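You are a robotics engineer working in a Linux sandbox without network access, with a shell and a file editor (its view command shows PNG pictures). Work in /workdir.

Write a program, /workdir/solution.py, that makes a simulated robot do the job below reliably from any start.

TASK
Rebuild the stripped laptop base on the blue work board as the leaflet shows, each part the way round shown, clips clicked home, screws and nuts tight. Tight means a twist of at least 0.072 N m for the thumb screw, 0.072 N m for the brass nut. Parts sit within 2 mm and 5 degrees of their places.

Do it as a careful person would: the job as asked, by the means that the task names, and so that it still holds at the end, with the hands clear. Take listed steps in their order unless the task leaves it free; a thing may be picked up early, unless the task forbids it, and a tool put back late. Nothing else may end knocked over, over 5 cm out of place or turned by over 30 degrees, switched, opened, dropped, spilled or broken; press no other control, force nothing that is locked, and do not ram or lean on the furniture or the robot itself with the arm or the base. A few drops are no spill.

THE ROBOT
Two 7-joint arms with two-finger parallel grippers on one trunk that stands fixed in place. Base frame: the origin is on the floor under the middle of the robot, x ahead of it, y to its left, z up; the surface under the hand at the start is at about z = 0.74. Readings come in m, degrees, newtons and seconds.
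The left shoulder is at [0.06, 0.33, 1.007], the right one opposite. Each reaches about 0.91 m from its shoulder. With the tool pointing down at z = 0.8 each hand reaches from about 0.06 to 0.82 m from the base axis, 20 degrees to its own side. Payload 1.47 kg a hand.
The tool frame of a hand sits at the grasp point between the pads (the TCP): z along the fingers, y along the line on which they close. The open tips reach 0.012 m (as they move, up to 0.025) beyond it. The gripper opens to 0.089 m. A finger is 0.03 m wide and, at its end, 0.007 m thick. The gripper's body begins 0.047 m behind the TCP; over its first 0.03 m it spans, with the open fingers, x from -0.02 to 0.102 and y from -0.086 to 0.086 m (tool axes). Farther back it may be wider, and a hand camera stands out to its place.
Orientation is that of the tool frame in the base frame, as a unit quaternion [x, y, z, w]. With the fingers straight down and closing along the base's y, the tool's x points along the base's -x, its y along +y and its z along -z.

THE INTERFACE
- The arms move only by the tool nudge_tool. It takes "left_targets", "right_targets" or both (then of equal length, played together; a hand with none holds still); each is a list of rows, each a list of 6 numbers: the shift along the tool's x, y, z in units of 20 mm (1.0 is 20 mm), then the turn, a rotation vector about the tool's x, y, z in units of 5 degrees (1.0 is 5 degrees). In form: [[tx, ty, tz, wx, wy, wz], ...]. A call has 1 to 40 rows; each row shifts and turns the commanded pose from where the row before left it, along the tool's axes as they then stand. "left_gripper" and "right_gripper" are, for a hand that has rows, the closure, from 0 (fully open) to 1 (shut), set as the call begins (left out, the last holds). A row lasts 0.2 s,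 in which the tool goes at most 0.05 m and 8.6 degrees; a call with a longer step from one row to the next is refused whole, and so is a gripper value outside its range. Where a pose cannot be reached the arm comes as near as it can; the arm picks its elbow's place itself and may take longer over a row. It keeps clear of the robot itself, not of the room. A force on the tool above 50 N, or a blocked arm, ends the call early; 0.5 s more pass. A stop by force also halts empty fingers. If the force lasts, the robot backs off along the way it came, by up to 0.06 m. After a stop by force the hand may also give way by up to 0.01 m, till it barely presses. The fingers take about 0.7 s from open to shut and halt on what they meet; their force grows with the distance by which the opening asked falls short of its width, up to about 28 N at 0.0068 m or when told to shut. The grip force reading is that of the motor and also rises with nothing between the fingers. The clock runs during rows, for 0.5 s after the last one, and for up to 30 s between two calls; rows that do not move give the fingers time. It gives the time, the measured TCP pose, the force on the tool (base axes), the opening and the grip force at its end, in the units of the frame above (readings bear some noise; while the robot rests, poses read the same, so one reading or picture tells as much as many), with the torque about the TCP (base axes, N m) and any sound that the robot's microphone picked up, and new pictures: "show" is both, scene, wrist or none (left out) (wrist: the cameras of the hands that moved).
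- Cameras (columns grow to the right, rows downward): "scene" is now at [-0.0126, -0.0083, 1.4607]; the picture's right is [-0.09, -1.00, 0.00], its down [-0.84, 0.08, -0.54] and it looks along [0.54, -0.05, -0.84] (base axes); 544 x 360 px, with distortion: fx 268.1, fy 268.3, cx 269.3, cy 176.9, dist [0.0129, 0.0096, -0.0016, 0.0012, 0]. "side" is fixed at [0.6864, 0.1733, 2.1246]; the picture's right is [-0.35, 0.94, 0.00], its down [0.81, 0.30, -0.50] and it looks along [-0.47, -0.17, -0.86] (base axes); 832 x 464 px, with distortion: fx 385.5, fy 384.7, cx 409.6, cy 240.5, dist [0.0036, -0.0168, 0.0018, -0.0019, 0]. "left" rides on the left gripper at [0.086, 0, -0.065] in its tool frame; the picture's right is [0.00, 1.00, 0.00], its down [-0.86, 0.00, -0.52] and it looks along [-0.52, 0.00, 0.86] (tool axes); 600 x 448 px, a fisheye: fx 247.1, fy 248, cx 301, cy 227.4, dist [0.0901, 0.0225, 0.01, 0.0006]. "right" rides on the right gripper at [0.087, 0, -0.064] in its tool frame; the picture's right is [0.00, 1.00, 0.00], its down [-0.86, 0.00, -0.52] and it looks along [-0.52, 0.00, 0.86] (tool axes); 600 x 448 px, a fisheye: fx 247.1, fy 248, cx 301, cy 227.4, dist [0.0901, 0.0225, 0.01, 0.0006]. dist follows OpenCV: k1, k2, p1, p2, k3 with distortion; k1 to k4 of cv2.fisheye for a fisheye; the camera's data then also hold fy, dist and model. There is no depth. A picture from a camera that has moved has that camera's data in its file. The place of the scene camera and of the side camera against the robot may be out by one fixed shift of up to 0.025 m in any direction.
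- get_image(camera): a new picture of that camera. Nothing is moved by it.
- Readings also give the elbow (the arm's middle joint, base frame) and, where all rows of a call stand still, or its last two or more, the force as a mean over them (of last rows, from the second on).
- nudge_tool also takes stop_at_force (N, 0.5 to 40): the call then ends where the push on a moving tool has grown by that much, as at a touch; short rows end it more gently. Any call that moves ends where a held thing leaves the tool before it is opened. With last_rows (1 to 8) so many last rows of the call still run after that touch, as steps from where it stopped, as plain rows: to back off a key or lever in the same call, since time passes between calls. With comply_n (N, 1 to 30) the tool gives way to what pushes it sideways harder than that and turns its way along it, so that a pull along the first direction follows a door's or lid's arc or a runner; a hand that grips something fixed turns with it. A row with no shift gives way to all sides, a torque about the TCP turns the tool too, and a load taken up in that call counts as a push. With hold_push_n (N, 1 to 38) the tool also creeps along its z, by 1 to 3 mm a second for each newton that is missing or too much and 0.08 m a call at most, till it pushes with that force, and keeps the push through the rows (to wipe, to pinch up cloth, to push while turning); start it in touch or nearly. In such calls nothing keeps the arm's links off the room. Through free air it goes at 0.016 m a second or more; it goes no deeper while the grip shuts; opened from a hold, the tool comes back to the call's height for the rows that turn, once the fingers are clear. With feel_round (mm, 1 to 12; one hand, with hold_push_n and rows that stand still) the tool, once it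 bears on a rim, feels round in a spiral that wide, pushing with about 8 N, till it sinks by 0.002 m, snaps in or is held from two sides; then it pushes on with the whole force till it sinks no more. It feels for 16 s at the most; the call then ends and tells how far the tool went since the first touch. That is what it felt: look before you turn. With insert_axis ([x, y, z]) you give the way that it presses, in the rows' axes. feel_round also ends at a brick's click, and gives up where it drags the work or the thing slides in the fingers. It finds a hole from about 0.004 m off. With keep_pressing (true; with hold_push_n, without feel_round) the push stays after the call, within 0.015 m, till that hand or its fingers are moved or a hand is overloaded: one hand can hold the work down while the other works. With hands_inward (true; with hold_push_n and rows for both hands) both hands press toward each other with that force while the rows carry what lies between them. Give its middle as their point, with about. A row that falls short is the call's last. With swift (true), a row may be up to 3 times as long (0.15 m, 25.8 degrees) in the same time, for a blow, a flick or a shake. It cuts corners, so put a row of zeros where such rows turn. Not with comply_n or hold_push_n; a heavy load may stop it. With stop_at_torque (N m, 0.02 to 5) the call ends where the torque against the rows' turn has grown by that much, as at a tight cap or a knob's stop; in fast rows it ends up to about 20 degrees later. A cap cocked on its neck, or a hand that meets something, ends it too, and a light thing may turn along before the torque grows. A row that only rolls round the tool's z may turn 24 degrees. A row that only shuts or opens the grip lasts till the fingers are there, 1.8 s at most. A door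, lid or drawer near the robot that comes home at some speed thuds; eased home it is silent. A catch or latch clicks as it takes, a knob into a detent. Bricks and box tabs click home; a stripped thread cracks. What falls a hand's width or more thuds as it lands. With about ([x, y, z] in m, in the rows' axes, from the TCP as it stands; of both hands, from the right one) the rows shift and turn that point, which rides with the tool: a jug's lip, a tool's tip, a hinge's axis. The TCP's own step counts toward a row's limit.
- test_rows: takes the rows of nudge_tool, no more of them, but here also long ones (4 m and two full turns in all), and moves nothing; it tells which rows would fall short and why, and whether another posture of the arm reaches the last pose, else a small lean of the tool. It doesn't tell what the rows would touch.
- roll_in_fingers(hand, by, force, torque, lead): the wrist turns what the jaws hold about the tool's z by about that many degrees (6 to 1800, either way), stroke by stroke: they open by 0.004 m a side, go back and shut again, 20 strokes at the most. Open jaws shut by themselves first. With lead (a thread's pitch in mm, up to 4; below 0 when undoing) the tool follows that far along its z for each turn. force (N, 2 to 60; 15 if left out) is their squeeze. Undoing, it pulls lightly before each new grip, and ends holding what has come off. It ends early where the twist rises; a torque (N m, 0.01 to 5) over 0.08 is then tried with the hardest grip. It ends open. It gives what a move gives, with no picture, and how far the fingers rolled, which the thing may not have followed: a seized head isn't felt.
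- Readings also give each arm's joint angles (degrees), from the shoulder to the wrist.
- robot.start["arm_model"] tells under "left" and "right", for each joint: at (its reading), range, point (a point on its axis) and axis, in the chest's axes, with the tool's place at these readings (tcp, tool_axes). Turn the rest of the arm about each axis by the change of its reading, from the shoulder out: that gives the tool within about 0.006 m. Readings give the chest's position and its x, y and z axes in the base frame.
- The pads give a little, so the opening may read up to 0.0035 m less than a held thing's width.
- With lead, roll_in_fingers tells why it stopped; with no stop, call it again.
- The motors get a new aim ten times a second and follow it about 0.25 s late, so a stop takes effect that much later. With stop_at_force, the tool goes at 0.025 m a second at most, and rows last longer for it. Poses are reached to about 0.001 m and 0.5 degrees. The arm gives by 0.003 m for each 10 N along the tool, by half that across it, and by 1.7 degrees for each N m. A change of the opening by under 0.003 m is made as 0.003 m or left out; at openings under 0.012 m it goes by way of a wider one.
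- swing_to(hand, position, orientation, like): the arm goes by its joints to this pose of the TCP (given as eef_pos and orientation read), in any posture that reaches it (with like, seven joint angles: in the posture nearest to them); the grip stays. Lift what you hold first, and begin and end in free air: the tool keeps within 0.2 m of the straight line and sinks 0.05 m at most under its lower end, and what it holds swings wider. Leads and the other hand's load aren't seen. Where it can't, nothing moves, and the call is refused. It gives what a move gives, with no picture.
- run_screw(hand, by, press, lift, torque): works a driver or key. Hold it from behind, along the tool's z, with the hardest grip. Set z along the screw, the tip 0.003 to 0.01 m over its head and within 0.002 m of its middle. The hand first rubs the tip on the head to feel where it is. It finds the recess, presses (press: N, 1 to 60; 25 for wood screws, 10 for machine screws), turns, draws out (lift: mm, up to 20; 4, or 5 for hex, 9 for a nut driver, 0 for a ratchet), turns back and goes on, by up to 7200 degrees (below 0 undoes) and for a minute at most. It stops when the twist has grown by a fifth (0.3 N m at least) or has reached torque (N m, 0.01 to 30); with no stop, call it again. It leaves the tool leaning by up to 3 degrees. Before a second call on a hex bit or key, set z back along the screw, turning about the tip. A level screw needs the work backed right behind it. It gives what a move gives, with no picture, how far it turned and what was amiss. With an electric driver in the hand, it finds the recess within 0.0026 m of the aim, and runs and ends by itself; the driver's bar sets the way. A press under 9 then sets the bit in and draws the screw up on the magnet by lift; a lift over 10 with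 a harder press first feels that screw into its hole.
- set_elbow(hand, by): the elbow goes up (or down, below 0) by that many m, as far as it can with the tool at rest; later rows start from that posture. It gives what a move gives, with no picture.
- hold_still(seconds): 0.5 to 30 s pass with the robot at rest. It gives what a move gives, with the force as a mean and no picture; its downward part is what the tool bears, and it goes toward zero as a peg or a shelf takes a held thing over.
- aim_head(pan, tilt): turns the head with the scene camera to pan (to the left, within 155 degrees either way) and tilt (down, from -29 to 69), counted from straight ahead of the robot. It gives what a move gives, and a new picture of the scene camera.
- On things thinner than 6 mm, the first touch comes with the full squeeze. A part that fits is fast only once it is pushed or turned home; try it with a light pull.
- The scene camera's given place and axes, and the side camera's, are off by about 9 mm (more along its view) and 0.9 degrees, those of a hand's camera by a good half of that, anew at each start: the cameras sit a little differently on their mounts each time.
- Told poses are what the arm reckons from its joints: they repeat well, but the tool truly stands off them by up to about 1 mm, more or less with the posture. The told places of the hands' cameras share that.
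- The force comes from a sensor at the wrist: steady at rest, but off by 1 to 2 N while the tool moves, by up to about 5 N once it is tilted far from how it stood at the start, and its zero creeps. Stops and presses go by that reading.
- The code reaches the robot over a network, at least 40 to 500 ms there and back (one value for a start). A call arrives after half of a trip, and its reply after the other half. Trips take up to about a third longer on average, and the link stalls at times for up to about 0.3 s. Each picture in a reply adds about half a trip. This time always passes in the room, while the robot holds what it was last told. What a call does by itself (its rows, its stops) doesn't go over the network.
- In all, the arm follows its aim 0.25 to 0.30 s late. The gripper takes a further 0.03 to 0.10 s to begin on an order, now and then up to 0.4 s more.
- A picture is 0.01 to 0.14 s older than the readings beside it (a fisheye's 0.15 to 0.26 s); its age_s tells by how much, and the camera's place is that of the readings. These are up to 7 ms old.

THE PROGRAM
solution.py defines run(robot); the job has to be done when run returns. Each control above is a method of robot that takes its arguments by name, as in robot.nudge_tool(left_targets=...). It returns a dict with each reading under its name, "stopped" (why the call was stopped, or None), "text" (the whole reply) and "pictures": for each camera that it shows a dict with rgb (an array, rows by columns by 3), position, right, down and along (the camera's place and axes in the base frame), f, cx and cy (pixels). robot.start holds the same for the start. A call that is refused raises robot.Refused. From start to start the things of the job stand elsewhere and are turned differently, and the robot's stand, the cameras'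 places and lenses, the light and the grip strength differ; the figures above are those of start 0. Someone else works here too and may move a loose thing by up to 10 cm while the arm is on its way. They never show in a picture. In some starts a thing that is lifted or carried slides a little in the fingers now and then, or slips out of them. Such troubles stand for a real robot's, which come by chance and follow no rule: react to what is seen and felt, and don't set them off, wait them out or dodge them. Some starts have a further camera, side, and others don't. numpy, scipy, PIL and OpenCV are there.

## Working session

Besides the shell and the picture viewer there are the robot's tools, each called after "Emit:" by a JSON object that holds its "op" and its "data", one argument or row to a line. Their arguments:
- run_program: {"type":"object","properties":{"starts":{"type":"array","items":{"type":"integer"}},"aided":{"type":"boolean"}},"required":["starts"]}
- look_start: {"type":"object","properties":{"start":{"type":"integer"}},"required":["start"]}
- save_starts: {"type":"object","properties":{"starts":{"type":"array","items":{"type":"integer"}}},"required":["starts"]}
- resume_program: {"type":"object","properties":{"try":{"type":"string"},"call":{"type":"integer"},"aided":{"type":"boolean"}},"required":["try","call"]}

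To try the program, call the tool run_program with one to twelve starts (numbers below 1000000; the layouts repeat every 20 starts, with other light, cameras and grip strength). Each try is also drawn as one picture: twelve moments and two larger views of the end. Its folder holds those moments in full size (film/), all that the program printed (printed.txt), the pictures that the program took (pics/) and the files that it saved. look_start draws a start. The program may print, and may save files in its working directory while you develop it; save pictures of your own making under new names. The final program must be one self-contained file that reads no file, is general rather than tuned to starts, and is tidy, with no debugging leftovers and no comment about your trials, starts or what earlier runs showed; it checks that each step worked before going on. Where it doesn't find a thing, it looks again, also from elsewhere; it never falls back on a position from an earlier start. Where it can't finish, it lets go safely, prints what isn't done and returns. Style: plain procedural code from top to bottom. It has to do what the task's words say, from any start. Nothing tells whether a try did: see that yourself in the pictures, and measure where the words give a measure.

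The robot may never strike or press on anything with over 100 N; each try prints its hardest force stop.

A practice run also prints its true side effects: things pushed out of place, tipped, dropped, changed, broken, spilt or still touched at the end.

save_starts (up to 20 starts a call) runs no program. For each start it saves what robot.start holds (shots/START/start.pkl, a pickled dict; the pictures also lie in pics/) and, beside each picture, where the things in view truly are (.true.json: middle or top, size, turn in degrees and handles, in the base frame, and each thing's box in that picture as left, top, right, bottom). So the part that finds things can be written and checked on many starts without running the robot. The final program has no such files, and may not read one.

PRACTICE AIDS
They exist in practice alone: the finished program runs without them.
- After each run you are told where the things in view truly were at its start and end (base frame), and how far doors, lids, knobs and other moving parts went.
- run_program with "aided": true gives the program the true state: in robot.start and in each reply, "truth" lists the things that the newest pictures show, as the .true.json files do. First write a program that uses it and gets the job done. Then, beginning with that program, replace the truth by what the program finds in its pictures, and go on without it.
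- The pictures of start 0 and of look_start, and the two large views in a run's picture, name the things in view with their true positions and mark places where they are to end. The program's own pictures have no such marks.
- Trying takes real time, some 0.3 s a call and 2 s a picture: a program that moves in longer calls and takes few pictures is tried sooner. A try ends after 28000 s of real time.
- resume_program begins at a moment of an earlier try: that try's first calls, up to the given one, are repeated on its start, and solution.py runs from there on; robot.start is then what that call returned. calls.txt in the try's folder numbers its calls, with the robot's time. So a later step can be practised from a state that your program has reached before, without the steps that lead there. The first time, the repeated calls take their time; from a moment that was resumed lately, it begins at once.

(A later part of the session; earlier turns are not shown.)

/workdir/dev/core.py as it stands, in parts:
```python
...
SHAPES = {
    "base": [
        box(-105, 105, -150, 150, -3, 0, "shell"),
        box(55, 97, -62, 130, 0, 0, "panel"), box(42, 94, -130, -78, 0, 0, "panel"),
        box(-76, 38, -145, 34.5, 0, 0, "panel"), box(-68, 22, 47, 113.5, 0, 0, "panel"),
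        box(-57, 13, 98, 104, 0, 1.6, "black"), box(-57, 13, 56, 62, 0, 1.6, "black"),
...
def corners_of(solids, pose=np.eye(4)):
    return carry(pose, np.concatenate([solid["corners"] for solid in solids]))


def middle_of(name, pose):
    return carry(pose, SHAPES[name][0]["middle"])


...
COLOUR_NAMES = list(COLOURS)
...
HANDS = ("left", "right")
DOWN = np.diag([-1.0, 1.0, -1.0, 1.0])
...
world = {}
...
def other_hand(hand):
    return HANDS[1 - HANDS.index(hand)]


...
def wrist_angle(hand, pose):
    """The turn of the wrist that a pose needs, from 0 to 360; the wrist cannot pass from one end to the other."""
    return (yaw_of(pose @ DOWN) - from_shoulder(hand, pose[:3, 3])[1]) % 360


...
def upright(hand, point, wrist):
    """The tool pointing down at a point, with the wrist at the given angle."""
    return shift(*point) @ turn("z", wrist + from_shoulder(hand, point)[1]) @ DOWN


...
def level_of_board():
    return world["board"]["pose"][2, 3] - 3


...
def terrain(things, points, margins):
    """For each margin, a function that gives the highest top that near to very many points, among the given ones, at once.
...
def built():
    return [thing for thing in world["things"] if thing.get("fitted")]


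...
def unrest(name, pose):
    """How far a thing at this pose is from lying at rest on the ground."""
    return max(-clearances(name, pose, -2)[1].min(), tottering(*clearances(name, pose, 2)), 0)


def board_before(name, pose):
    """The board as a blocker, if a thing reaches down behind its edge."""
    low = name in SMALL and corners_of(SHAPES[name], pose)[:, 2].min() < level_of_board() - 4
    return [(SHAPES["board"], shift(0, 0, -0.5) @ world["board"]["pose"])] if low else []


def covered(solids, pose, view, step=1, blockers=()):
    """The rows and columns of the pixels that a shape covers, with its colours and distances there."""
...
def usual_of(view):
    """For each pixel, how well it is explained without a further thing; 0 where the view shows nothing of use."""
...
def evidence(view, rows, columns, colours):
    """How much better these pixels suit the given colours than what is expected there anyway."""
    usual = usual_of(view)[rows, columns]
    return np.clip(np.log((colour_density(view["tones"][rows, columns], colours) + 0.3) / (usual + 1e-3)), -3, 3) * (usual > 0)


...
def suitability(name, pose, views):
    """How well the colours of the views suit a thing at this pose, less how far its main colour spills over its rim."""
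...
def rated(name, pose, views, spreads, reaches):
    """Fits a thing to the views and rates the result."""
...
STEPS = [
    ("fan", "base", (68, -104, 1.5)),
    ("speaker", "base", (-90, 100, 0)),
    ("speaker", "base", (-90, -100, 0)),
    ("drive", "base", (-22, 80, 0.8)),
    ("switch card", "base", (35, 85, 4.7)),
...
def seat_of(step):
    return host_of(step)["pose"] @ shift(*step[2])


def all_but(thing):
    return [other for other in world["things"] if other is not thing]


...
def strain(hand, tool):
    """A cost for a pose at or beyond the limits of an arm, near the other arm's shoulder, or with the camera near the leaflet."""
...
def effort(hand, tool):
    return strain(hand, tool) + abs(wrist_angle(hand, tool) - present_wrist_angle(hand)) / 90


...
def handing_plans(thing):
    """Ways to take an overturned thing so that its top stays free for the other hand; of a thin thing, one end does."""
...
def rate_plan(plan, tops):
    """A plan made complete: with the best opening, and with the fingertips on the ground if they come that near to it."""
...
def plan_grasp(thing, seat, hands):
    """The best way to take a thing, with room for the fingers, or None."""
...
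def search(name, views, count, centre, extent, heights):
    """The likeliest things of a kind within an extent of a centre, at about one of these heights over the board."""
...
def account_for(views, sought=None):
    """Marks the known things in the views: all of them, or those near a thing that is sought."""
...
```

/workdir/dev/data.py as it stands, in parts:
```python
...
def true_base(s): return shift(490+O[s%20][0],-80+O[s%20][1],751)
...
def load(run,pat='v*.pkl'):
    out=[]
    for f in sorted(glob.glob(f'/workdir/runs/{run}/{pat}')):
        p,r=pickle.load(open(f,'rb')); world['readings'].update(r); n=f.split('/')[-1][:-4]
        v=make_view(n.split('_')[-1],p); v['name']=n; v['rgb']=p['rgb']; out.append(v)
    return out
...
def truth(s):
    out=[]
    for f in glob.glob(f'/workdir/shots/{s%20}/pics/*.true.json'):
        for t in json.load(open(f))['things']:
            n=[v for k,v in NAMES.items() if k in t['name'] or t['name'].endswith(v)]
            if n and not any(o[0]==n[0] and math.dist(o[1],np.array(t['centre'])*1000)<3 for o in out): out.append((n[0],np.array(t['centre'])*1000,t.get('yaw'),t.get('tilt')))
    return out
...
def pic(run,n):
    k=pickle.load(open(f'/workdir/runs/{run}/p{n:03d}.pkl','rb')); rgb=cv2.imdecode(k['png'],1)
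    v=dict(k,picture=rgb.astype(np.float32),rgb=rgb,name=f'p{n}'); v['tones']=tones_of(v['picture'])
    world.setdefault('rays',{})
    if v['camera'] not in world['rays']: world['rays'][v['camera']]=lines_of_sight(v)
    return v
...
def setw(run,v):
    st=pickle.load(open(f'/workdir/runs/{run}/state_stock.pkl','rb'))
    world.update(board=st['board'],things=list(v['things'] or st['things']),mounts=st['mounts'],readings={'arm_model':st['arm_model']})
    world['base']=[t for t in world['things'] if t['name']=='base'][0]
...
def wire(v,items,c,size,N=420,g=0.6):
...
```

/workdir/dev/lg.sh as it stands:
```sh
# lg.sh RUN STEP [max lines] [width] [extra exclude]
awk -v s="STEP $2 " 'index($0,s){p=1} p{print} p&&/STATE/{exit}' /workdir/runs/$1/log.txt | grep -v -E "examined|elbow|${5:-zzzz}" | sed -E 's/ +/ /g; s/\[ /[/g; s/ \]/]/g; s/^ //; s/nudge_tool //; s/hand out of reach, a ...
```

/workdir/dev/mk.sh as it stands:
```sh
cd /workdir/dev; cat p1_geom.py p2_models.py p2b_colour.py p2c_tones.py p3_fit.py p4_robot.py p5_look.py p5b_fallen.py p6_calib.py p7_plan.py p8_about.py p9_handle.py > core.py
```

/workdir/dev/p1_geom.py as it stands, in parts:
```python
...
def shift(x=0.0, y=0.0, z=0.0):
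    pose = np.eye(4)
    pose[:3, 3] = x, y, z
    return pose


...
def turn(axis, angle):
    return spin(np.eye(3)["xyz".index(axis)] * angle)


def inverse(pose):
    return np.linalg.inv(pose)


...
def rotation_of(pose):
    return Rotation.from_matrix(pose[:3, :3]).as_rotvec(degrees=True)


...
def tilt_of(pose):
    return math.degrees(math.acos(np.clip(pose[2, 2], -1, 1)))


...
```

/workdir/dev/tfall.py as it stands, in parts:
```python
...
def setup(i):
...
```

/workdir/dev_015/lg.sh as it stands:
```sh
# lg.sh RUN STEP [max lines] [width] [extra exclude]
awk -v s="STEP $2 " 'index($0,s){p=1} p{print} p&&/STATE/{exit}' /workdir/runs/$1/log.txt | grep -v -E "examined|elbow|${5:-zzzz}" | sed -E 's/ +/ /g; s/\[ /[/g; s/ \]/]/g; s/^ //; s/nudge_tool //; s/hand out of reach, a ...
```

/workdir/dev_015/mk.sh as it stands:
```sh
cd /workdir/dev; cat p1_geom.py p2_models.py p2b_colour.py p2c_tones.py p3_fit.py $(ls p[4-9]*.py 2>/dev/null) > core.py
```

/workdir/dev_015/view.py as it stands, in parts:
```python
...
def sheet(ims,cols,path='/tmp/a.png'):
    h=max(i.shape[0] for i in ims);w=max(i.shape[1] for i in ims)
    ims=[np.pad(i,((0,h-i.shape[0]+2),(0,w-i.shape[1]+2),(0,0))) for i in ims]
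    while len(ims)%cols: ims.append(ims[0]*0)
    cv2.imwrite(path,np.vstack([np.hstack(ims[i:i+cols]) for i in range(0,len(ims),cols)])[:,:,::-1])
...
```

```bash
cd /workdir/dev && sh mk.sh && cat > t.py <<'EOF'
from data import *
core.note=lambda *a:None
core.present_wrist_angle=lambda h:180
import collections
for run in ['014_start120','014_start124','014_start129','014_start135']:
    st=pickle.load(open(f'/workdir/runs/{run}/state_stock.pkl','rb'))
    world.clear(); world.update(st); world.update(readings={'arm_model':st['arm_model']},failed=[],upset=False,rays={})
    print(run)
    for step in STEPS:
        c=[t for t in world['things'] if t['name']==step[0] and not t.get('fitted')]
        if not c: print('  ',step[0],'MISSING'); world['things'].append({'name':step[0],'pose':seat_of(step),'fitted':True}); continue
        t=c[0]; t0=time.time(); p=plan_grasp(t,seat_of(step),HANDS)
        print('  ',step[0][:6],'fallen' in t,round(tilt_of(t['pose'])),p['hand'][0],p['purpose'],p['held'][:3,3].round(1),p['width'].__round__(1),p['gap'].__round__(1),f"{p['cost']:.1f}",int(p['grounded']),int(p['crowded']),f'{time.time()-t0:.1f}s')
        t.update(pose=seat_of(step),fitted=True)
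EOF
python t.py
```

```text
014_start120
   fan False 2 r put [ 0.   0.  28.1] 56 65 3.2 0 0 0.3s
   speake False 0 l put [ 0.  0. 31.] 16 25 1.5 0 0 0.4s
   speake False 1 l put [ 0.   0.  33.1] 48 57 4.5 0 0 0.3s
   drive False 1 l put [-0.   0.  24.9] 54 63 0.4 0 0 0.3s
   switch False 2 l put [ 0.  -0.  28.7] 14 23 1.2 0 0 0.3s
   port c False 0 l put [-0.   4.  28.3] 14 23 0.4 0 0 0.3s
   jack False 2 l put [-6.   0.  31.5] 16 25 1.6 0 0 0.3s
   mainbo False 0 r put [ 10.  -34.   30.7] 59 68 0.4 0 0 0.3s
   screw False 88 l move [-30.1  -0.2   5.7] 7.8 16.8 32.8 0 0 0.5s
   screw False 89 l hand over [-21.4  -0.1 -10.4] 12.4 21.4 2.8 0 0 0.3s
   proces False 1 r put [ 0.   0.  23.8] 35 44 0.8 0 0 0.4s
   heat s False 2 r put [ 1.5  0.  27.2] 5.8 14.8 0.2 0 0 0.3s
   nut False 4 r put [ 0.   0.  29.4] 12.4 21.4 0.3 0 0 0.5s
   nut False 4 r put [-0.  -0.  29.4] 12.4 21.4 0.2 0 0 0.4s
   memory False 2 r put [ 0.   0.  25.5] 30 39 0.7 0 0 0.4s
   memory False 2 l put [ 0.  -0.  25.5] 30 39 0.5 0 0 0.4s
   cell False 8 r put [ 0.   3.  25.2] 20 29 0.8 0 0 0.6s
   radio  False 2 r put [ 0.   0.  24.9] 30 39 0.3 0 0 0.3s
   batter False 1 l put [ 0.  -0.  32.4] 48 57 1.7 0 0 0.3s
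014_start124
   fan False 1 r put [ 0.   0.  28.1] 56 65 3.1 0 0 0.3s
   speake False 1 l put [-0.  0. 31.] 16 25 2.7 0 0 0.3s
   speake False 1 l put [-0.  0. 31.] 16 25 1.3 0 0 0.3s
   drive False 3 l put [-0.   0.  26.9] 54 63 0.9 0 0 0.3s
   switch False 0 l put [ 0.   0.  28.7] 14 23 1.3 0 0 0.3s
   port c False 0 l put [-0.   4.  28.3] 14 23 0.2 0 0 0.4s
   jack False 92 r hand over [ -0.  -25.9  -7. ] 14.0 23.0 2.9 0 0 0.4s
   mainbo False 0 r put [ 10.  -34.   30.7] 59 68 0.4 0 0 0.3s
   screw False 90 l hand over [-21.4  -0.1 -10.4] 12.4 21.4 3.4 0 0 0.4s
   screw False 89 l hand over [-21.4   0.1 -10.4] 12.4 21.4 0.8 0 0 0.4s
   proces False 2 l put [ 0.   0.  23.8] 35 44 0.5 0 0 0.4s
   heat s False 1 r put [ 1.5  0.  27.2] 5.8 14.8 0.4 0 0 0.3s
   nut False 1 r put [-0.   0.  29.4] 12.4 21.4 0.2 0 0 0.4s
   nut False 1 r put [ 0.  -0.  29.4] 12.4 21.4 0.7 0 0 0.5s
   memory False 1 r put [-0.   0.  25.5] 30 39 0.5 0 0 0.3s
   memory False 1 r put [ 0.   0.  25.5] 30 39 0.5 0 0 0.3s
   cell False 11 l put [-0.   3.  25.2] 20 29 0.5 0 0 0.5s
   radio  False 2 r put [-0.   0.  24.9] 30 39 0.6 0 0 0.3s
   batter False 1 l put [ 0.   0.  32.4] 48 57 1.3 0 0 0.3s
014_start129
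   fan False 0 r put [ 0.   0.  28.1] 56 65 0.8 0 0 0.3s
   speake False 0 l put [ 0.   0.  33.1] 48 57 5.3 0 0 0.3s
   speake False 26 l put [-0.  0. 31.] 16 25 0.5 0 0 0.4s
   drive False 2 l put [ 0.  -0.  24.3] 54 63 0.4 1 0 0.4s
   switch False 1 l put [ 0.  -0.  28.7] 14 23 1.3 0 0 0.3s
   port c False 1 l put [ 0.   4.  28.3] 14 23 0.3 0 0 0.3s
   jack False 89 l move [21.   0.  12.5] 16.0 25.0 28.3 0 0 0.4s
   mainbo False 0 r put [ 10.  -34.   30.7] 59 68 0.3 0 0 0.2s
   screw False 90 l move [-21.8  -0.1   2.2] 14.8 23.8 27.7 0 0 0.3s
   screw False 89 l hand over [-21.4  -0.4 -10.4] 12.4 21.4 3.3 0 0 0.3s
   proces False 2 r put [ 0.   0.  23.8] 35 44 0.7 0 0 0.4s
   heat s False 1 r put [ 1.5  0.  27.2] 5.8 14.8 0.3 0 0 0.3s
   nut False 2 r put [ 0.   0.  29.4] 12.4 21.4 0.1 0 0 0.4s
   nut False 90 r hand over [-21.3  -0.  -10. ] 12.7 21.7 2.9 0 0 0.3s
   memory False 1 r put [ 0.   0.  25.5] 30 39 0.7 0 0 0.3s
   memory False 0 r put [ 0.   0.  25.5] 30 39 0.6 0 0 0.3s
   cell False 9 l put [ 0.   3.  25.2] 20 29 1.3 0 0 0.4s
   radio  False 2 r put [ 0.  -0.  24.9] 30 39 0.3 0 0 0.3s
   batter False 1 l put [ 0.   0.  32.4] 48 57 2.0 0 0 0.3s
014_start135
   fan False 1 r put [ 0.   0.  28.1] 56 65 2.3 0 0 0.3s
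   speake False 1 l put [-0.  0. 31.] 16 25 0.7 0 0 0.3s
   speaker MISSING
   drive False 2 l put [-0.  -0.  24.2] 54 63 1.6 1 0 0.3s
   switch False 1 l put [ 0.   0.  28.7] 14 23 1.4 0 0 0.3s
   port c False 1 l put [ 0.   4.  28.3] 14 23 0.2 0 0 0.3s
   jack False 1 l put [ 0.  -9.  33.3] 14 23 2.5 0 0 0.3s
   mainbo False 0 r put [ 10.  -34.   30.7] 59 68 0.5 0 0 0.3s
   screw False 89 l hand over [-21.4  -0.1 -10.4] 12.4 21.4 1.3 0 0 0.3s
   screw False 88 l hand over [-21.4   0.3 -10.4] 12.4 21.4 2.5 0 0 0.4s
   proces False 2 r put [ 0.  -0.  23.8] 35 44 0.7 0 0 0.4s
   heat s False 0 r put [ 1.5  0.  27.2] 5.8 14.8 0.4 0 0 0.3s
   nut False 1 r put [ 0.   0.  29.4] 12.4 21.4 0.1 0 0 0.4s
   nut False 2 r put [ 0.  -0.  29.4] 12.4 21.4 0.3 0 0 0.4s
   memory False 1 r put [ 0.   0.  25.5] 30 39 1.2 0 0 0.4s
   memory False 1 r put [ 0.   0.  25.5] 30 39 0.6 0 0 0.3s
   cell False 10 l put [ 0.   3.  25.2] 20 29 1.4 0 0 0.5s
   radio  False 2 r put [-0.   0.  24.9] 30 39 0.3 0 0 0.3s
   batter False 1 l put [-0.  -0.  32.4] 48 57 3.3 0 0 0.3s
```

```bash
cd /workdir/dev && cat > t.py <<'EOF'
from data import *
core.note=lambda *a:None
core.present_wrist_angle=lambda h:180
for run,i in [('014_start120',8),('014_start129',6),('014_start129',8)]:
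    st=pickle.load(open(f'/workdir/runs/{run}/state_stock.pkl','rb'))
    world.clear(); world.update(st); world.update(readings={'arm_model':st['arm_model']},failed=[],upset=False,rays={})
    print(run)
    for step in STEPS[:i]:
        c=[t for t in world['things'] if t['name']==step[0] and not t.get('fitted')]
        c[0].update(pose=seat_of(step),fitted=True)
    step=STEPS[i]; t=[t for t in world['things'] if t['name']==step[0] and not t.get('fitted')][0]
    print(t['pose'][:3,3],rotation_of(t['pose']),'onboard',(inverse(world['board']['pose'])@t['pose'])[:3,3],'low',corners_of(SHAPES[t['name']],t['pose'])[:,2].min()-level_of_board(),t['rating'])
    print([(o['name'],(o['pose'][:3,3]-t['pose'][:3,3]).round()) for o in all_but(t) if math.dist(o['pose'][:2,3],t['pose'][:2,3])<70])
    print([(n,c,y,tl) for n,c,y,tl in truth(int(run[-3:])) if math.dist(c,t['pose'][:3,3])<20])
    tops=terrain(all_but(t),middle_of(t['name'],t['pose'])+[[130],[-130]],[0])[0]
    for h in HANDS:
      for p in handing_plans(t):
        tool=p['pose']@p['held']; q=rate_plan({**p,'hand':h,'tool':tool,'cost':p['cost']+effort(h,tool)},tops)
        print('  ',h,p['held'][:3,3].round(1),round(p['width'],1),f"eff {effort(h,tool):.1f} onward {strain(other_hand(h), upright(other_hand(h), seat_of(step)[:3, 3], 180)):.1f} cost {q['cost']:.1f}",q['gap'],q['crowded'],q['grounded'],round(wrist_angle(h,tool)))
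EOF
python t.py
```

```text
014_start120
[283.2  271.21 746.37] [-106.24   31.53  109.45] onboard [-206.93  351.3    -4.48] low -7.227279199296504 3.909925734406171
[('sticker', array([20., 30.,  1.]))]
[('screw', array([281., 273., 746.]), -34.0, 90)]
   left [-18.2  -0.1 -10.4] 12.4 eff 0.2 onward 0.0 cost 87.9 18.37005552174079 True False 162
   left [-19.5  -0.2 -10.4] 12.4 eff 0.2 onward 0.0 cost 81.5 21.37005552174079 True False 162
   left [-21.4  -0.2 -10.4] 12.4 eff 0.2 onward 0.0 cost 78.0 21.37005552174079 True False 162
   left [-23.4  -0.2 -10.4] 12.4 eff 0.2 onward 0.0 cost 75.9 21.37005552174079 True False 162
   right [-18.2  -0.1 -10.4] 12.4 eff 1.9 onward 0.0 cost 89.6 18.37005552174079 True False 78
   right [-19.5  -0.2 -10.4] 12.4 eff 1.9 onward 0.0 cost 83.2 21.37005552174079 True False 78
   right [-21.4  -0.2 -10.4] 12.4 eff 1.9 onward 0.0 cost 79.7 21.37005552174079 True False 78
   right [-23.4  -0.2 -10.4] 12.4 eff 1.9 onward 0.0 cost 77.6 21.37005552174079 True False 78
014_start129
[322.43 341.73 746.36] [ 23.66 -86.47  21.67] onboard [-217.34  372.07   -4.71] low -8.525276349505475 4.4358424819405755
[('sticker', array([31.,  9.,  0.])), ('screw', array([ 63., -21.,   7.]))]
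[('jack', array([317., 339., 747.]), -60.0, 90)]
   left [17.5  0.  -7. ] 16.0 eff 0.3 onward 1.5 cost 51.7 22.030000000024316 True True 206
   left [18.8  0.  -7. ] 16.0 eff 0.3 onward 1.5 cost 49.3 22.030000000024316 True True 206
   left [20.7  0.  -7. ] 16.0 eff 0.3 onward 1.5 cost 47.8 25.030000000024316 True False 206
   left [22.7  0.  -7. ] 16.0 eff 0.3 onward 1.5 cost 47.0 25.030000000023175 True False 206
   left [27.  0. -7.] 16.0 eff 0.3 onward 1.5 cost 38.4 25.030000000019754 True False 206
   right [17.5  0.  -7. ] 16.0 eff 31.1 onward 0.0 cost 82.5 22.030000000024316 True True 141
   right [18.8  0.  -7. ] 16.0 eff 31.1 onward 0.0 cost 80.1 22.030000000024316 True True 141
   right [20.7  0.  -7. ] 16.0 eff 31.1 onward 0.0 cost 78.6 25.030000000024316 True False 141
   right [22.7  0.  -7. ] 16.0 eff 31.1 onward 0.0 cost 77.8 25.030000000023175 True False 141
   right [27.  0. -7.] 16.0 eff 31.0 onward 0.0 cost 69.2 25.030000000019754 True False 141
014_start129
[385.01 320.95 753.84] [-25.75  87.35  25.29] onboard [-154.77  351.28    2.74] low -0.0181653022343653 6.527340164464961
[('foam', array([ 17., -55.,  -7.])), ('sticker', array([-32.,  30.,  -7.]))]
[('screw', array([386., 324., 754.]), -84.0, 90)]
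   left [-18.2  -0.1 -10.4] 12.4 eff 1.9 onward 0.0 cost 41.7 18.370324582571346 True True 35
   left [-19.5  -0.1 -10.4] 12.4 eff 1.9 onward 0.0 cost 39.3 18.370324582571346 True True 35
   left [-21.4  -0.1 -10.4] 12.4 eff 1.9 onward 0.0 cost 38.3 18.370324582571346 True False 35
   left [-23.4  -0.1 -10.4] 12.4 eff 1.9 onward 0.0 cost 38.8 18.370324582571346 True False 35
   right [-18.2  -0.1 -10.4] 12.4 eff 18.3 onward 0.0 cost 58.1 18.370324582571346 True True 329
   right [-19.5  -0.1 -10.4] 12.4 eff 18.3 onward 0.0 cost 55.7 18.370324582571346 True True 329
   right [-21.4  -0.1 -10.4] 12.4 eff 18.3 onward 0.0 cost 54.7 18.370324582571346 True False 329
   right [-23.4  -0.1 -10.4] 12.4 eff 18.3 onward 0.0 cost 55.2 18.370324582571346 True False 329
```

```bash
cd /workdir/dev && cat > t.py <<'EOF'
from tfall import *
core.present_wrist_angle=lambda h:180
F={**pickle.load(open('fall_a.pkl','rb')),**pickle.load(open('fall_b.pkl','rb'))}
for i in sorted(F):
    d,name,views,c,thing=setup(i); thing.update(F[i])
    step=[s for s in STEPS if s[0]==name][0]
    if step[1]=='mainboard' and not any(t['name']=='mainboard' for t in built()): seat=world['base']['pose']@shift(-18,-58,7)@shift(*step[2])
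    else: seat=seat_of(step)
    t0=time.time(); p=plan_grasp(thing,seat,HANDS)
    s=f"{i} {name[:5]} t{tilt_of(thing['pose']):.0f} "
    s+= f"{p['purpose'][:4]} w{p['width']:.0f} c{p['cost']:.0f}{' G'*p['grounded']}{' CROWD'*p['crowded']} l{tilt_of(p['tool']@DOWN):.0f}" if p else 'NONE'
    print(s+(f' {time.time()-t0:.1f}s' if time.time()-t0>2 else ''),end=' | ')
EOF
python t.py
```

```text
Traceback (most recent call last):
  File "/workdir/dev/t.py", line 11, in <module>
    s+= f"{p['purpose'][:4]} w{p['width']:.0f} c{p['cost']:.0f}{' G'*p['grounded']}{' CROWD'*p['crowded']} l{tilt_of(p['tool']@DOWN):.0f}" if p else 'NONE'
                                                                ~~~~^~~~~~~~~~~~~~
TypeError: can't multiply sequence by non-int of type 'numpy.bool'
```

```bash
cd /workdir/dev && sed -i "s/' G'\*p\['grounded'\]/' G'*int(p['grounded'])/; s/' CROWD'\*p\['crowded'\]/' CROWD'*int(p['crowded'])/" t.py && python t.py
```

```text
0 proce t157 hand w35 c0 l23 | 1 fan t0 put w56 c2 l0 | 2 speak t10 put w16 c1 l10 | 3 speak t0 put w48 c6 l0 | 4 speak t0 put w48 c4 l0 | 5 speak t0 put w16 c0 l0 | 6 drive t12 put w54 c0 l12 | 7 drive t0 put w54 c0 l0 | 8 drive t13 put w54 c1 l13 | 9 switc t17 put w14 c1 l17 | 10 switc t3 move w14 c29 l3 | 11 switc t0 put w14 c1 l0 | 12 port  t0 put w14 c0 l0 | 13 jack t99 hand w14 c2 l9 | 14 cell t4 put w20 c43 G CROWD l4 | 15 memor t0 put w30 c2 l0 | 16 proce t0 move w35 c30 G l0 | 17 heat  t10 put w6 c1 l10 | 18 heat  t0 put w6 c0 l0 | 19 memor t4 put w30 c27 CROWD l4 | 20 memor t0 move w68 c31 l0 | 21 proce t0 put w35 c40 CROWD l0 | 22 proce t0 put w35 c37 CROWD l0 | 23 proce t0 move w35 c33 G l0 | 24 screw t90 move w12 c28 l0 | 25 screw t86 move w8 c36 l4 | 26 screw t171 hand w12 c1 l9 | 27 mainb t3 put w59 c0 l3 |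 28 mainb t3 put w59 c0 l3 | 29 mainb t3 put w59 c0 l3 | 30 proce t25 move w35 c31 l13 | 31 proce t0 put w35 c3 G l0 | 32 heat  t30 put w6 c2 l30 | 33 heat  t27 put w6 c2 l27 | 34 heat  t24 put w6 c3 l24 | 35 heat  t30 put w6 c2 l30 | 36 heat  t6 put w6 c2 l6 | 37 heat  t21 put w6 c2 l21 | 38 heat  t14 put w6 c2 l14 | 39 memor t174 hand w68 c3 l6 | 40 memor t9 move w68 c30 l9 | 41 memor t13 move w30 c30 l0 | 42 jack t89 hand w16 c5 l1 | 43 jack t0 move w16 c31 l0 | 44 jack t90 hand w14 c2 l0 | 45 port  t21 move w34 c29 l21 | 46 switc t0 put w14 c5 l0 | 47 switc t180 hand w36 c2 l0 | 48 drive t10 put w54 c2 l10 | 49 speak t0 put w16 c1 l0 | 50 proce t22 put w35 c10 l22 | 51 proce t0 move w35 c32 l0 | 52 proce t161 hand w35 c3 l19 | 53 proce t169 move w35 c30 l11 | 54 proce t180 move w35 c30 G l0 | 55 fan t9 put w56 c1 l9 | 56 speak t146 move w69 c33 l0 | 57 speak t6 put w16 c1 l6 | 58 drive t6 put w54 c0 l6 | 59 switc t61 move w14 c32 l30 | 60 port  t0 move w34 c30 l0 | 61 jack t0 put w16 c1 l0 | 62 proce t24 move w35 c30 l24 | 63 memor t19 move w68 c29 l9 | 64 memor t0 put w30 c7 G l0 | 65 screw t180 move w12 c33 l0 | 66 memor t6 put w30 c2 l6 | 67 memor t6 put w30 c1 l6 | 68 proce t8 put w35 c1 l8 | 69 proce t14 move w35 c31 l0 | 70 proce t22 move w35 c30 l0 | 71 screw t0 put w12 c0 l0 | 72 switc t0 put w14 c1 l0 | 73 switc t17 put w14 c1 l17 | 74 port  t22 put w14 c0 l22 | 75 port  t20 move w34 c28 l20 | 76 jack t0 put w16 c1 l0 | 77 jack t0 put w16 c3 l0 | 78 radio t31 move w30 c30 l0 | 79 memor t28 move w68 c28 l14 | 80 memor t164 move w30 c30 l8 | 
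```

```bash
cd /workdir/dev && grep -n -E "^ *[0-9]+ p1(2[89]|3[0-8]) " ../runs/015_start135/log.txt | grep -v "!!" | sed -E 's/ +/ /g' | cut -c1-200 | head -20; cat > t.py <<'EOF'
from data import *
ims=[]
for n in (132,133,135,136):
    v=pic('015_start135',n)
    print(n,v['camera'],v['pose'][:3,3],[ (t['centre'],t['yaw'],t['tilt']) for t in (v['truth']['things'] if isinstance(v['truth'],dict) else v['truth'] or []) if 'speaker' in t['name']])
    ims.append(wire(v,[],(373,289,746),110,380))
V.sheet(ims,4)
EOF
python t.py
```

```text
188: 360 p131 937.4 examined speaker 1 -0.55 0.20 [[379.31 290.59 755.42] r[ 6.2 78.8 0.5]] level -0.57 [[379.1 288.87 756.61] r[ 4.2 89.9 -4.3]] [np.float64(-0.9), np.float64(-0.8), np.float64(-0.6)]
189: 362 p132 940.4 examined speaker 1 1.73 0.46 [[375.57 288.91 746.58] r[-0.2 84.3 -1.5]] level 1.45 [[375. 288.77 746.93] r[ 0.5 90. -0.5]] [np.float64(-0.1), np.float64(0.0), np.float64(0.5)]
190: 362 p132 940.4 plan right hand over [[-13.1 -0. -6.77] r[-0. 90. 0.]] 79.00 1.90 0.42
191: 364 p133 944.1 examined speaker 2 -0.04 0.27 [[376.42 288.2 749.81] r[-2.1 66.1 -8.9]] level -0.48 [[376.25 289.07 752.47] r[ 4.7 89.9 -4.7]] [np.float64(-0.4), np.float64(-0.0), np.float64(-0.0)
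192: 364 p133 944.1 moved? 0.24
193: 366 p134 948.4 examined speaker 1 1.09 0.42 [[374.91 288.62 746.6 ] r[ 0.9 88.7 1.8]] level 1.09 [[374.83 288.63 746.64] r[ 0. 90. -0.]] [np.float64(0.5), np.float64(0.6), np.float64(1.1)]
194: 366 p134 948.4 plan right hand over [[-13.1 0. -6.77] r[ 0. 90. -0.]] 79.00 1.88 0.40
195: 368 p135 952.3 examined speaker 2 0.31 0.30 [[374.87 288.69 748.33] r[ 2.2 80.1 4.1]] level -0.43 [[373.27 288.9 750.79] r[-0.2 90. 0.2]] [np.float64(-0.7), np.float64(-0.6), np.float64(-0.1)]
196: 368 p135 952.3 plan right hand over [[-19.4 0. -6.77] r[ 0. 90. -0.]] 79.00 3.46 0.19
197: 370 p136 956.3 examined speaker 3 -0.49 0.25 [[377.27 288.52 746.99] r[ 2.3 67.3 2.7]] level -1.11 [[378.25 288.41 747.06] r[-0.3 90. 0.2]] [np.float64(-1.0), np.float64(-0.8), np.float64(-0.5)]
198: 373 p137 969.7 examined speaker 1 4.08 0.82 [[440.1 387.2 747.15] r[ 0.3 -0.4 -88.8]] level 4.03 [[440.08 387.2 747.07] r[ 0. -0. -88.9]] [np.float64(1.2), np.float64(1.5), np.float64(1.6)]
199: 373 p137 969.7 plan left put [[ 0. 0. 30.99] r[127.3 127.3 -0. ]] 25 0.65 0.81
200: 375 p138 973.5 examined speaker 2 4.48 0.79 [[440.08 387.18 747.43] r[ 0.4 -0.2 -88.9]] level 4.48 [[440.06 387.16 747.5 ] r[ 0. -0. -88.9]] [np.float64(1.6), np.float64(2.6), np.float64(4.5)]
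201: 375 p138 973.5 plan left put [[ 0. 0. 30.99] r[127.3 127.3 0. ]] 25 0.63 0.79
202: 377 p138 979.0 down 0.31 [ 0.06 -0.34 -0.31] 25.00 [ 0.4 -0.4 -0.7]
203: 378 p138 980.4 shut [[0.05 0.04 0.01] r[0.1 0. 0. ]] 16.00 [ 0.3 -0.4 -0.6] 24.5
132 right [352.81 256.67 859.61] [([0.44, 0.387, 0.754], 1.0, 0), ([0.373, 0.289, 0.748], 87.0, 90)]
133 right [285.77 295.57 834.64] [([0.44, 0.387, 0.754], 1.0, 0), ([0.373, 0.289, 0.748], 87.0, 90)]
135 right [286.1  294.07 834.37] [([0.44, 0.387, 0.754], 1.0, 0), ([0.373, 0.289, 0.748], 87.0, 90)]
136 right [271.45 286.95 824.66] [([0.44, 0.387, 0.754], 1.0, 0), ([0.373, 0.289, 0.748], 87.0, 90)]
```

View /tmp/a.png

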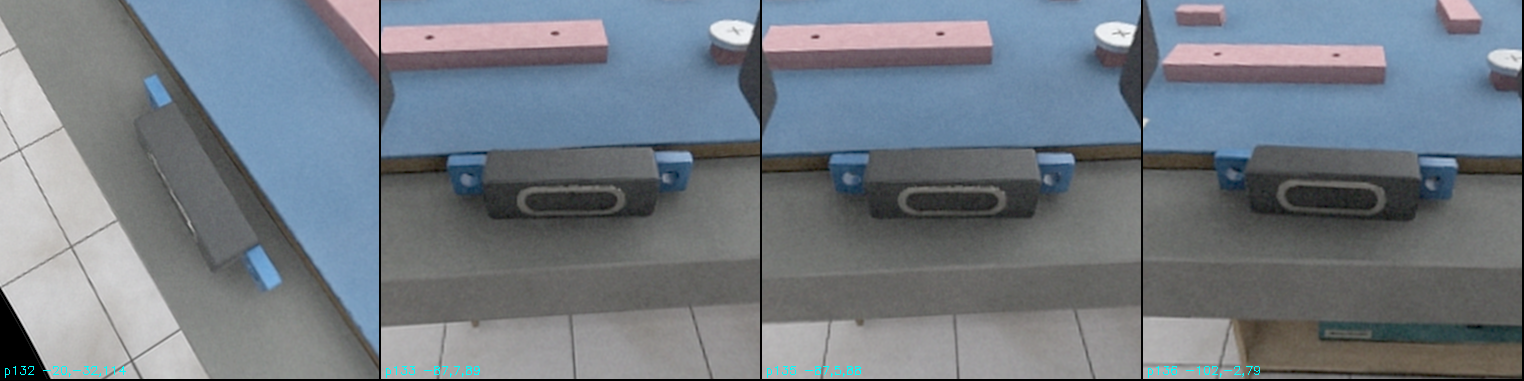

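```bash
cd /workdir/dev && cat > t.py <<'EOF'
from data import *
core.note=lambda *a:None
run='015_start135'
vs=[pic(run,n) for n in (132,133,136)]
setw(run,vs[0]); world.update(upset=False,failed=[])
me=min([t for t in world['things'] if t['name']=='speaker'],key=lambda t:math.dist(t['pose'][:2,3],(373,289)))
print(level_of_board(), me['pose'])
account_for(vs,me)
P=shift(373,289,748)@turn('z',-3)@turn('y',-90)@shift(0,0,-6.5)
for views in (vs[:1],vs[1:2],vs[:2],vs):
    r=rated('speaker',P,views,[3,3,3,6,6,6],(6,6,2.5,1.5)); p=r['pose']
    print(len(views),r['rating'],r['agreement'],suitability('speaker',p,views),unrest('speaker',p),middle_of('speaker',p),rotation_of(p))
ims=[wire(v,[(SHAPES['speaker'],p,(255,0,255))],(373,289,746),100,480) for v in vs]
V.sheet(ims,3)
for v in vs:
    rows,cols,colours,_=covered(SHAPES['speaker'],p,v,1,board_before('speaker',p))
    for c in np.unique(colours):
        m=colours==c; print(COLOUR_NAMES[c],m.sum(),np.median(v['tones'][rows[m],cols[m]],0),evidence(v,rows[m],cols[m],colours[m]).mean().round(2),np.median(usual_of(v)[rows[m],cols[m]]).round(1))
EOF
python t.py
```

```text
747.2733273082107 [[ -0.11   0.02   0.99 378.64]
 [  0.03   1.    -0.01 281.96]
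 [ -0.99   0.03  -0.11 758.4 ]
 [  0.     0.     0.     1.  ]]
1 1.5720656429453 0.6650371171299927 -0.9122198124335144 1.8793150657057822 [374.31 289.06 745.86] [ -1.38 -89.54  -3.08]
1 1.550816878864874 0.40703324532158824 -0.07731610242147913 0.6696298742260751 [374.43 288.92 746.83] [ -2.76 -89.    -2.33]
2 1.4352320096438311 0.447097749587271 -0.35315898870525286 0.38156691901758677 [374.08 288.91 747.15] [ -3.04 -90.31  -2.13]
3 1.317988826337289 0.40767064537781483 -0.3126937551739704 0.06946168151023357 [373.99 288.83 747.36] [ -2.72 -89.46  -2.34]
hole 30 [-0.65  0.68  0.01] 0.56 4.3
black 3223 [-0.54  0.17  0.  ] -1.68 2865.0
charcoal 377 [-0.76  0.12  0.01] 0.37 376.6
blue 620 [-0.04  0.93  0.05] 1.65 1.8
trim 77 [-0.56  0.1   0.01] -1.83 808.2
hole 90 [-0.65  0.75  0.  ] -0.3 5.1
black 1814 [-0.51  0.21  0.01] 0.84 146.5
charcoal 1901 [-1.37  0.16  0.02] 2.31 1.1
blue 790 [-0.86  1.    0.05] -0.19 1.4
trim 395 [-0.61  0.11  0.03] 0.12 35.6
hole 96 [-0.81  0.63 -0.  ] 0.75 2.9
black 1396 [-0.62  0.18  0.  ] 0.96 129.3
charcoal 1974 [-1.51  0.13  0.02] 1.91 1.0
blue 748 [-1.03  0.92  0.04] -0.43 1.2
trim 434 [-0.72  0.07  0.03] 0.31 13.1
```

View /tmp/a.png

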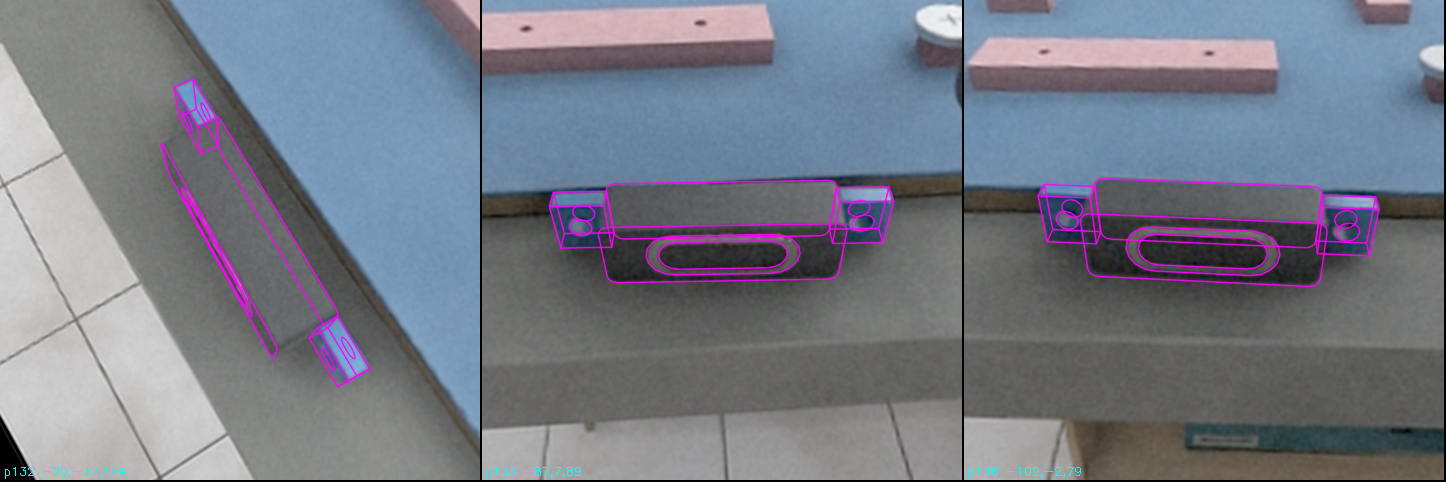

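```bash
cd /workdir/dev && ls ../runs | tr '\n' ' '; echo; grep -l "examined speaker" ../runs/*/log.txt | while read f; do n=$(grep -E "examined speaker" $f | python3 -c "
import sys,re
o=[]
for l in sys.stdin:
    m=re.search(r'p(\d+) .*examined speaker (\d) (\S+) (\S+) \[\[(.*?)\] r\[(.*?)\]',l)
    if not m: continue
    r=[float(x) for x in m[6].split()]
    from scipy.spatial.transform import Rotation as R
    if R.from_rotvec(r,degrees=True).as_matrix()[2,2]<0.6: o.append(f'p{m[1]}/{m[2]}v/{m[3]}')
print(' '.join(o))"); [ -n "$n" ] && echo $f $n; done; grep -H "found speaker" ../runs/01[2-5]_start1?2/log.txt ../runs/01[2-5]_start1?5/log.txt | sed -E 's/ +/ /g' | cut -c1-150; python -c "
from data import *
for L in (2,15): print([t for t in truth(L) if t[0]=='speaker'], true_base(L)[:3,3])"
```

```text
002_start3 003_start0 004_start0 005_start0 006_start0 007_start0 008_start0 008_start2 008_start3 008_start4 008_start5 008_start9 009_start0 009_start1 009_start10 009_start13 009_start16 009_start19 009_start3 009_start6 010_start2 010_start3 010_start4 010_start5 010_start6 010_start7 010_start8 011_start0 011_start1 011_start10 011_start13 011_start16 011_start19 011_start2 011_start3 011_start4 011_start6 011_start9 012_start0 012_start12 012_start13 012_start2 012_start4 012_start9 013_start100 013_start101 013_start102 013_start103 013_start104 013_start105 013_start108 013_start109 013_start112 013_start113 013_start114 013_start115 014_start120 014_start122 014_start123 014_start124 014_start125 014_start128 014_start129 014_start132 014_start133 014_start134 014_start135 014_start136 015_start120 015_start122 015_start123 015_start124 015_start125 015_start128 015_start129 015_start132 015_start133 015_start134 015_start135 015_start136 
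../runs/014_start122/log.txt p030/1v/1.72 p031/2v/0.61 p032/1v/1.35 p033/2v/0.28 p070/1v/2.58 p071/2v/0.95 p072/1v/2.76 p073/2v/0.24 p074/1v/2.35 p075/2v/0.95 p079/1v/0.31 p084/1v/2.44 p085/2v/3.68
../runs/014_start124/log.txt p046/1v/-1.36 p054/1v/-0.77
../runs/014_start135/log.txt p210/1v/3.01 p211/2v/2.46 p212/1v/0.41 p213/1v/0.40 p214/1v/1.72 p215/2v/1.65 p216/1v/1.18 p217/2v/2.11
../runs/015_start128/log.txt p019/1v/2.25 p020/2v/2.12 p021/1v/4.72 p022/2v/4.68 p023/1v/2.88 p024/2v/1.93 p033/1v/2.70 p034/2v/4.04
../runs/015_start135/log.txt p131/1v/-0.55 p132/1v/1.73 p133/2v/-0.04 p134/1v/1.09 p135/2v/0.31 p136/3v/-0.49
../runs/013_start102/log.txt: 44 p022 79.1 found speaker [[412.44 364.64 747.16] r[ 1.1 0.5 -112.4]] 4.53
../runs/013_start102/log.txt: 44 p022 79.1 found speaker [[631.32 423.77 754.02] r[ 58.9 66.8 -75.6]] 2.07
../runs/013_start112/log.txt: 44 p022 70.9 found speaker [[414.06 502.01 747.29] r[-0.1 -0.6 82.8]] 4.96
../runs/013_start112/log.txt: 44 p022 70.9 found speaker [[546.12 491.86 747.16] r[ -0.2 0.4 108.6]] 4.51
../runs/014_start122/log.txt: 44 p022 81.2 found speaker [[412.78 365.22 747.55] r[ 0.8 0.5 -112.5]] 4.41
../runs/014_start122/log.txt: 44 p022 81.2 found speaker [[632.92 427.04 748.29] r[ 65.9 67.4 -71.9]] 2.17
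../runs/014_start122/log.txt: 80 p037 173.4 found speaker [[633.39 428.06 747.88] r[ 73.6 72.5 -66.9]] 0.92
../runs/014_start122/log.txt: 88 p041 190.4 found speaker [[633.39 426.21 748.98] r[ 73.8 74.1 -67.3]] 1.65
../runs/014_start122/log.txt: 189 p083 401.6 found speaker [[591.57 286.73 755.53] r[-57.8 74.6 58.5]] 4.01
../runs/014_start132/log.txt: 44 p022 67.0 found speaker [[414.95 502.73 746.87] r[-0.4 -0.5 82.6]] 4.52
../runs/014_start132/log.txt: 44 p022 67.0 found speaker [[546.83 492. 747.04] r[ 0.3 0. -71.7]] 4.03
../runs/013_start105/log.txt: 44 p022 75.0 found speaker [[574.03 467.54 747.31] r[ -1.1 0.2 -14.9]] 4.64
../runs/013_start105/log.txt: 44 p022 75.0 found speaker [[500.26 510.07 747.14] r[ -8.7 -19.4 -120.9]] 4.18
../runs/013_start115/log.txt: 44 p022 75.4 found speaker [[439.88 387.33 747.42] r[ 0.6 -0.5 91. ]] 4.83
../runs/013_start115/log.txt: 44 p022 75.4 found speaker [[375.87 289.65 747.23] r[ 2.4 86.7 -2.1]] 1.31
../runs/014_start125/log.txt: 44 p022 68.7 found speaker [[574.37 467.09 748.05] r[ -0.7 0.4 -15.2]] 4.85
../runs/014_start125/log.txt: 44 p022 68.7 found speaker [[501.13 509.19 748.18] r[-18.1 8.6 56.5]] 4.73
../runs/014_start135/log.txt: 44 p022 94.4 found speaker [[439.79 387.3 747.39] r[ 0.9 0.9 -88.7]] 5.06
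../runs/014_start135/log.txt: 474 p177 1080.2 found speaker [[381.87 268.66 747.72] r[ 2.7 6. -1.4]] 0.66
../runs/014_start135/log.txt: 482 p181 1101.2 found speaker [[382.27 288.05 749.2 ] r[ 5.6 1.8 179.6]] 1.85
../runs/014_start135/log.txt: 516 p197 1191.7 found speaker [[377.97 293.59 756.29] r[ 6.5 99. 1.7]] 1.60
../runs/015_start135/log.txt: 299 p102 760.2 found speaker [[378.64 281.96 758.4 ] r[ 2.3 96.3 0.7]] 1.67
../runs/015_start135/log.txt: 333 p118 856.3 found speaker [[379.07 293.83 757.38] r[ 6.1 105.2 2.7]] 1.82
../runs/015_start135/log.txt: 341 p122 879.7 found speaker [[725.94 331.77 757.03] r[ 126.5 -3.3 -126.1]] 0.72
[('speaker', array([632., 429., 748.]), -1.0, 90), ('speaker', array([412., 364., 754.]), 158.0, 0)] [590. -30. 751.]
[('speaker', array([440., 387., 754.]), 1.0, 0), ('speaker', array([373., 289., 748.]), 87.0, 90)] [590.  20. 751.]
```

```bash
cd /workdir/dev && cat > t.py <<'EOF'
from data import *
core.note=lambda *a:None
run='014_start122'
vs=[pic(run,n) for n in (30,31,70,71)]
setw(run,vs[0]); world.update(upset=False,failed=[])
me=min([t for t in world['things'] if t['name']=='speaker'],key=lambda t:math.dist(t['pose'][:2,3],(632,429)))
account_for(vs,me)
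for s in (90,-90):
  P=shift(632,429,748)@turn('z',-91)@turn('y',s)@shift(0,0,-6.5)
  for views in (vs[:1],vs[1:2],vs[:2]):
    r=rated('speaker',P,views,[3,3,3,6,6,6],(6,6,2.5,1.5)); p=r['pose']
    print(s,len(views),round(r['rating'],2),round(r['agreement'],2),round(suitability('speaker',p,views),2),round(unrest('speaker',p),1),middle_of('speaker',p),rotation_of(p))
ims=[wire(v,[],(632,429,748),100,380) for v in vs]
V.sheet(ims,4)
EOF
python t.py; sh lg.sh 014_start122 1 14 150
```

```text
90 1 -0.72 0.46 -2.44 1.6 [633.8  429.5  746.52] [ 71.21  70.75 -68.64]
90 1 0.29 0.31 -0.93 1.1 [633.19 428.52 747.46] [ 66.02  64.89 -73.07]
90 2 -0.45 0.3 -1.64 1.0 [633.19 428.49 747.41] [ 66.63  65.56 -71.35]
-90 1 1.31 0.64 -1.23 0.1 [633.51 429.24 747.88] [-70.27 -69.32 -69.21]
-90 1 0.3 0.35 -1.09 0.3 [633.14 428.85 747.58] [-70.21 -69.08 -69.8 ]
-90 2 0.81 0.43 -0.92 0.2 [633.38 429.31 748.05] [-69.68 -69.48 -69.82]
44 p022 81.2 STEP 1 speaker
47 p023 118.0 plan left put [[-0. -0. 30.99] r[127.3 127.3 -0.]] 25 0.43 0.82
49 p024 121.8 plan left put [[0. 0. 30.99] r[-127.3 127.3 -0.]] 25 0.35 0.77
51 p024 127.1 down -0.45 [0.1 0.25 0.45] 24.80 [0.2 -0.6 0.4]
52 p024 128.3 shut [[-0.15 -0.12 -0.25] r[-0.1 0. -0.1]] 15.90 [0.2 -0.4 0.5] 21.1
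53 p025 128.3 in hand [-0.27 -0.14 0.21] [0.24 -0.73 -0.11]
58 p027 135.8 host base [0.51 0.32 -0.14] [0.04 -0.01 0.2] 0.63
59 p027 140.0 touch [[0.17 0.13 0.79] r[-0. 0.1 -0.1]] [-0.2 0.1 1.8] [-0.02 0.06 0.] 15.90
64 p029 145.7 host base [0.44 0.14 -0.02] [0.05 0.01 -0.03] 0.63
64 p029 145.7 CHECK speaker [[0.41 -0.06 -0.19] r[0.2 -0. -0.1]] 0.70 3.43 TRUE [-90. 100. 6.] yaw 90.0 tilt 0
64 p029 145.7 STATE 1 real 572
```

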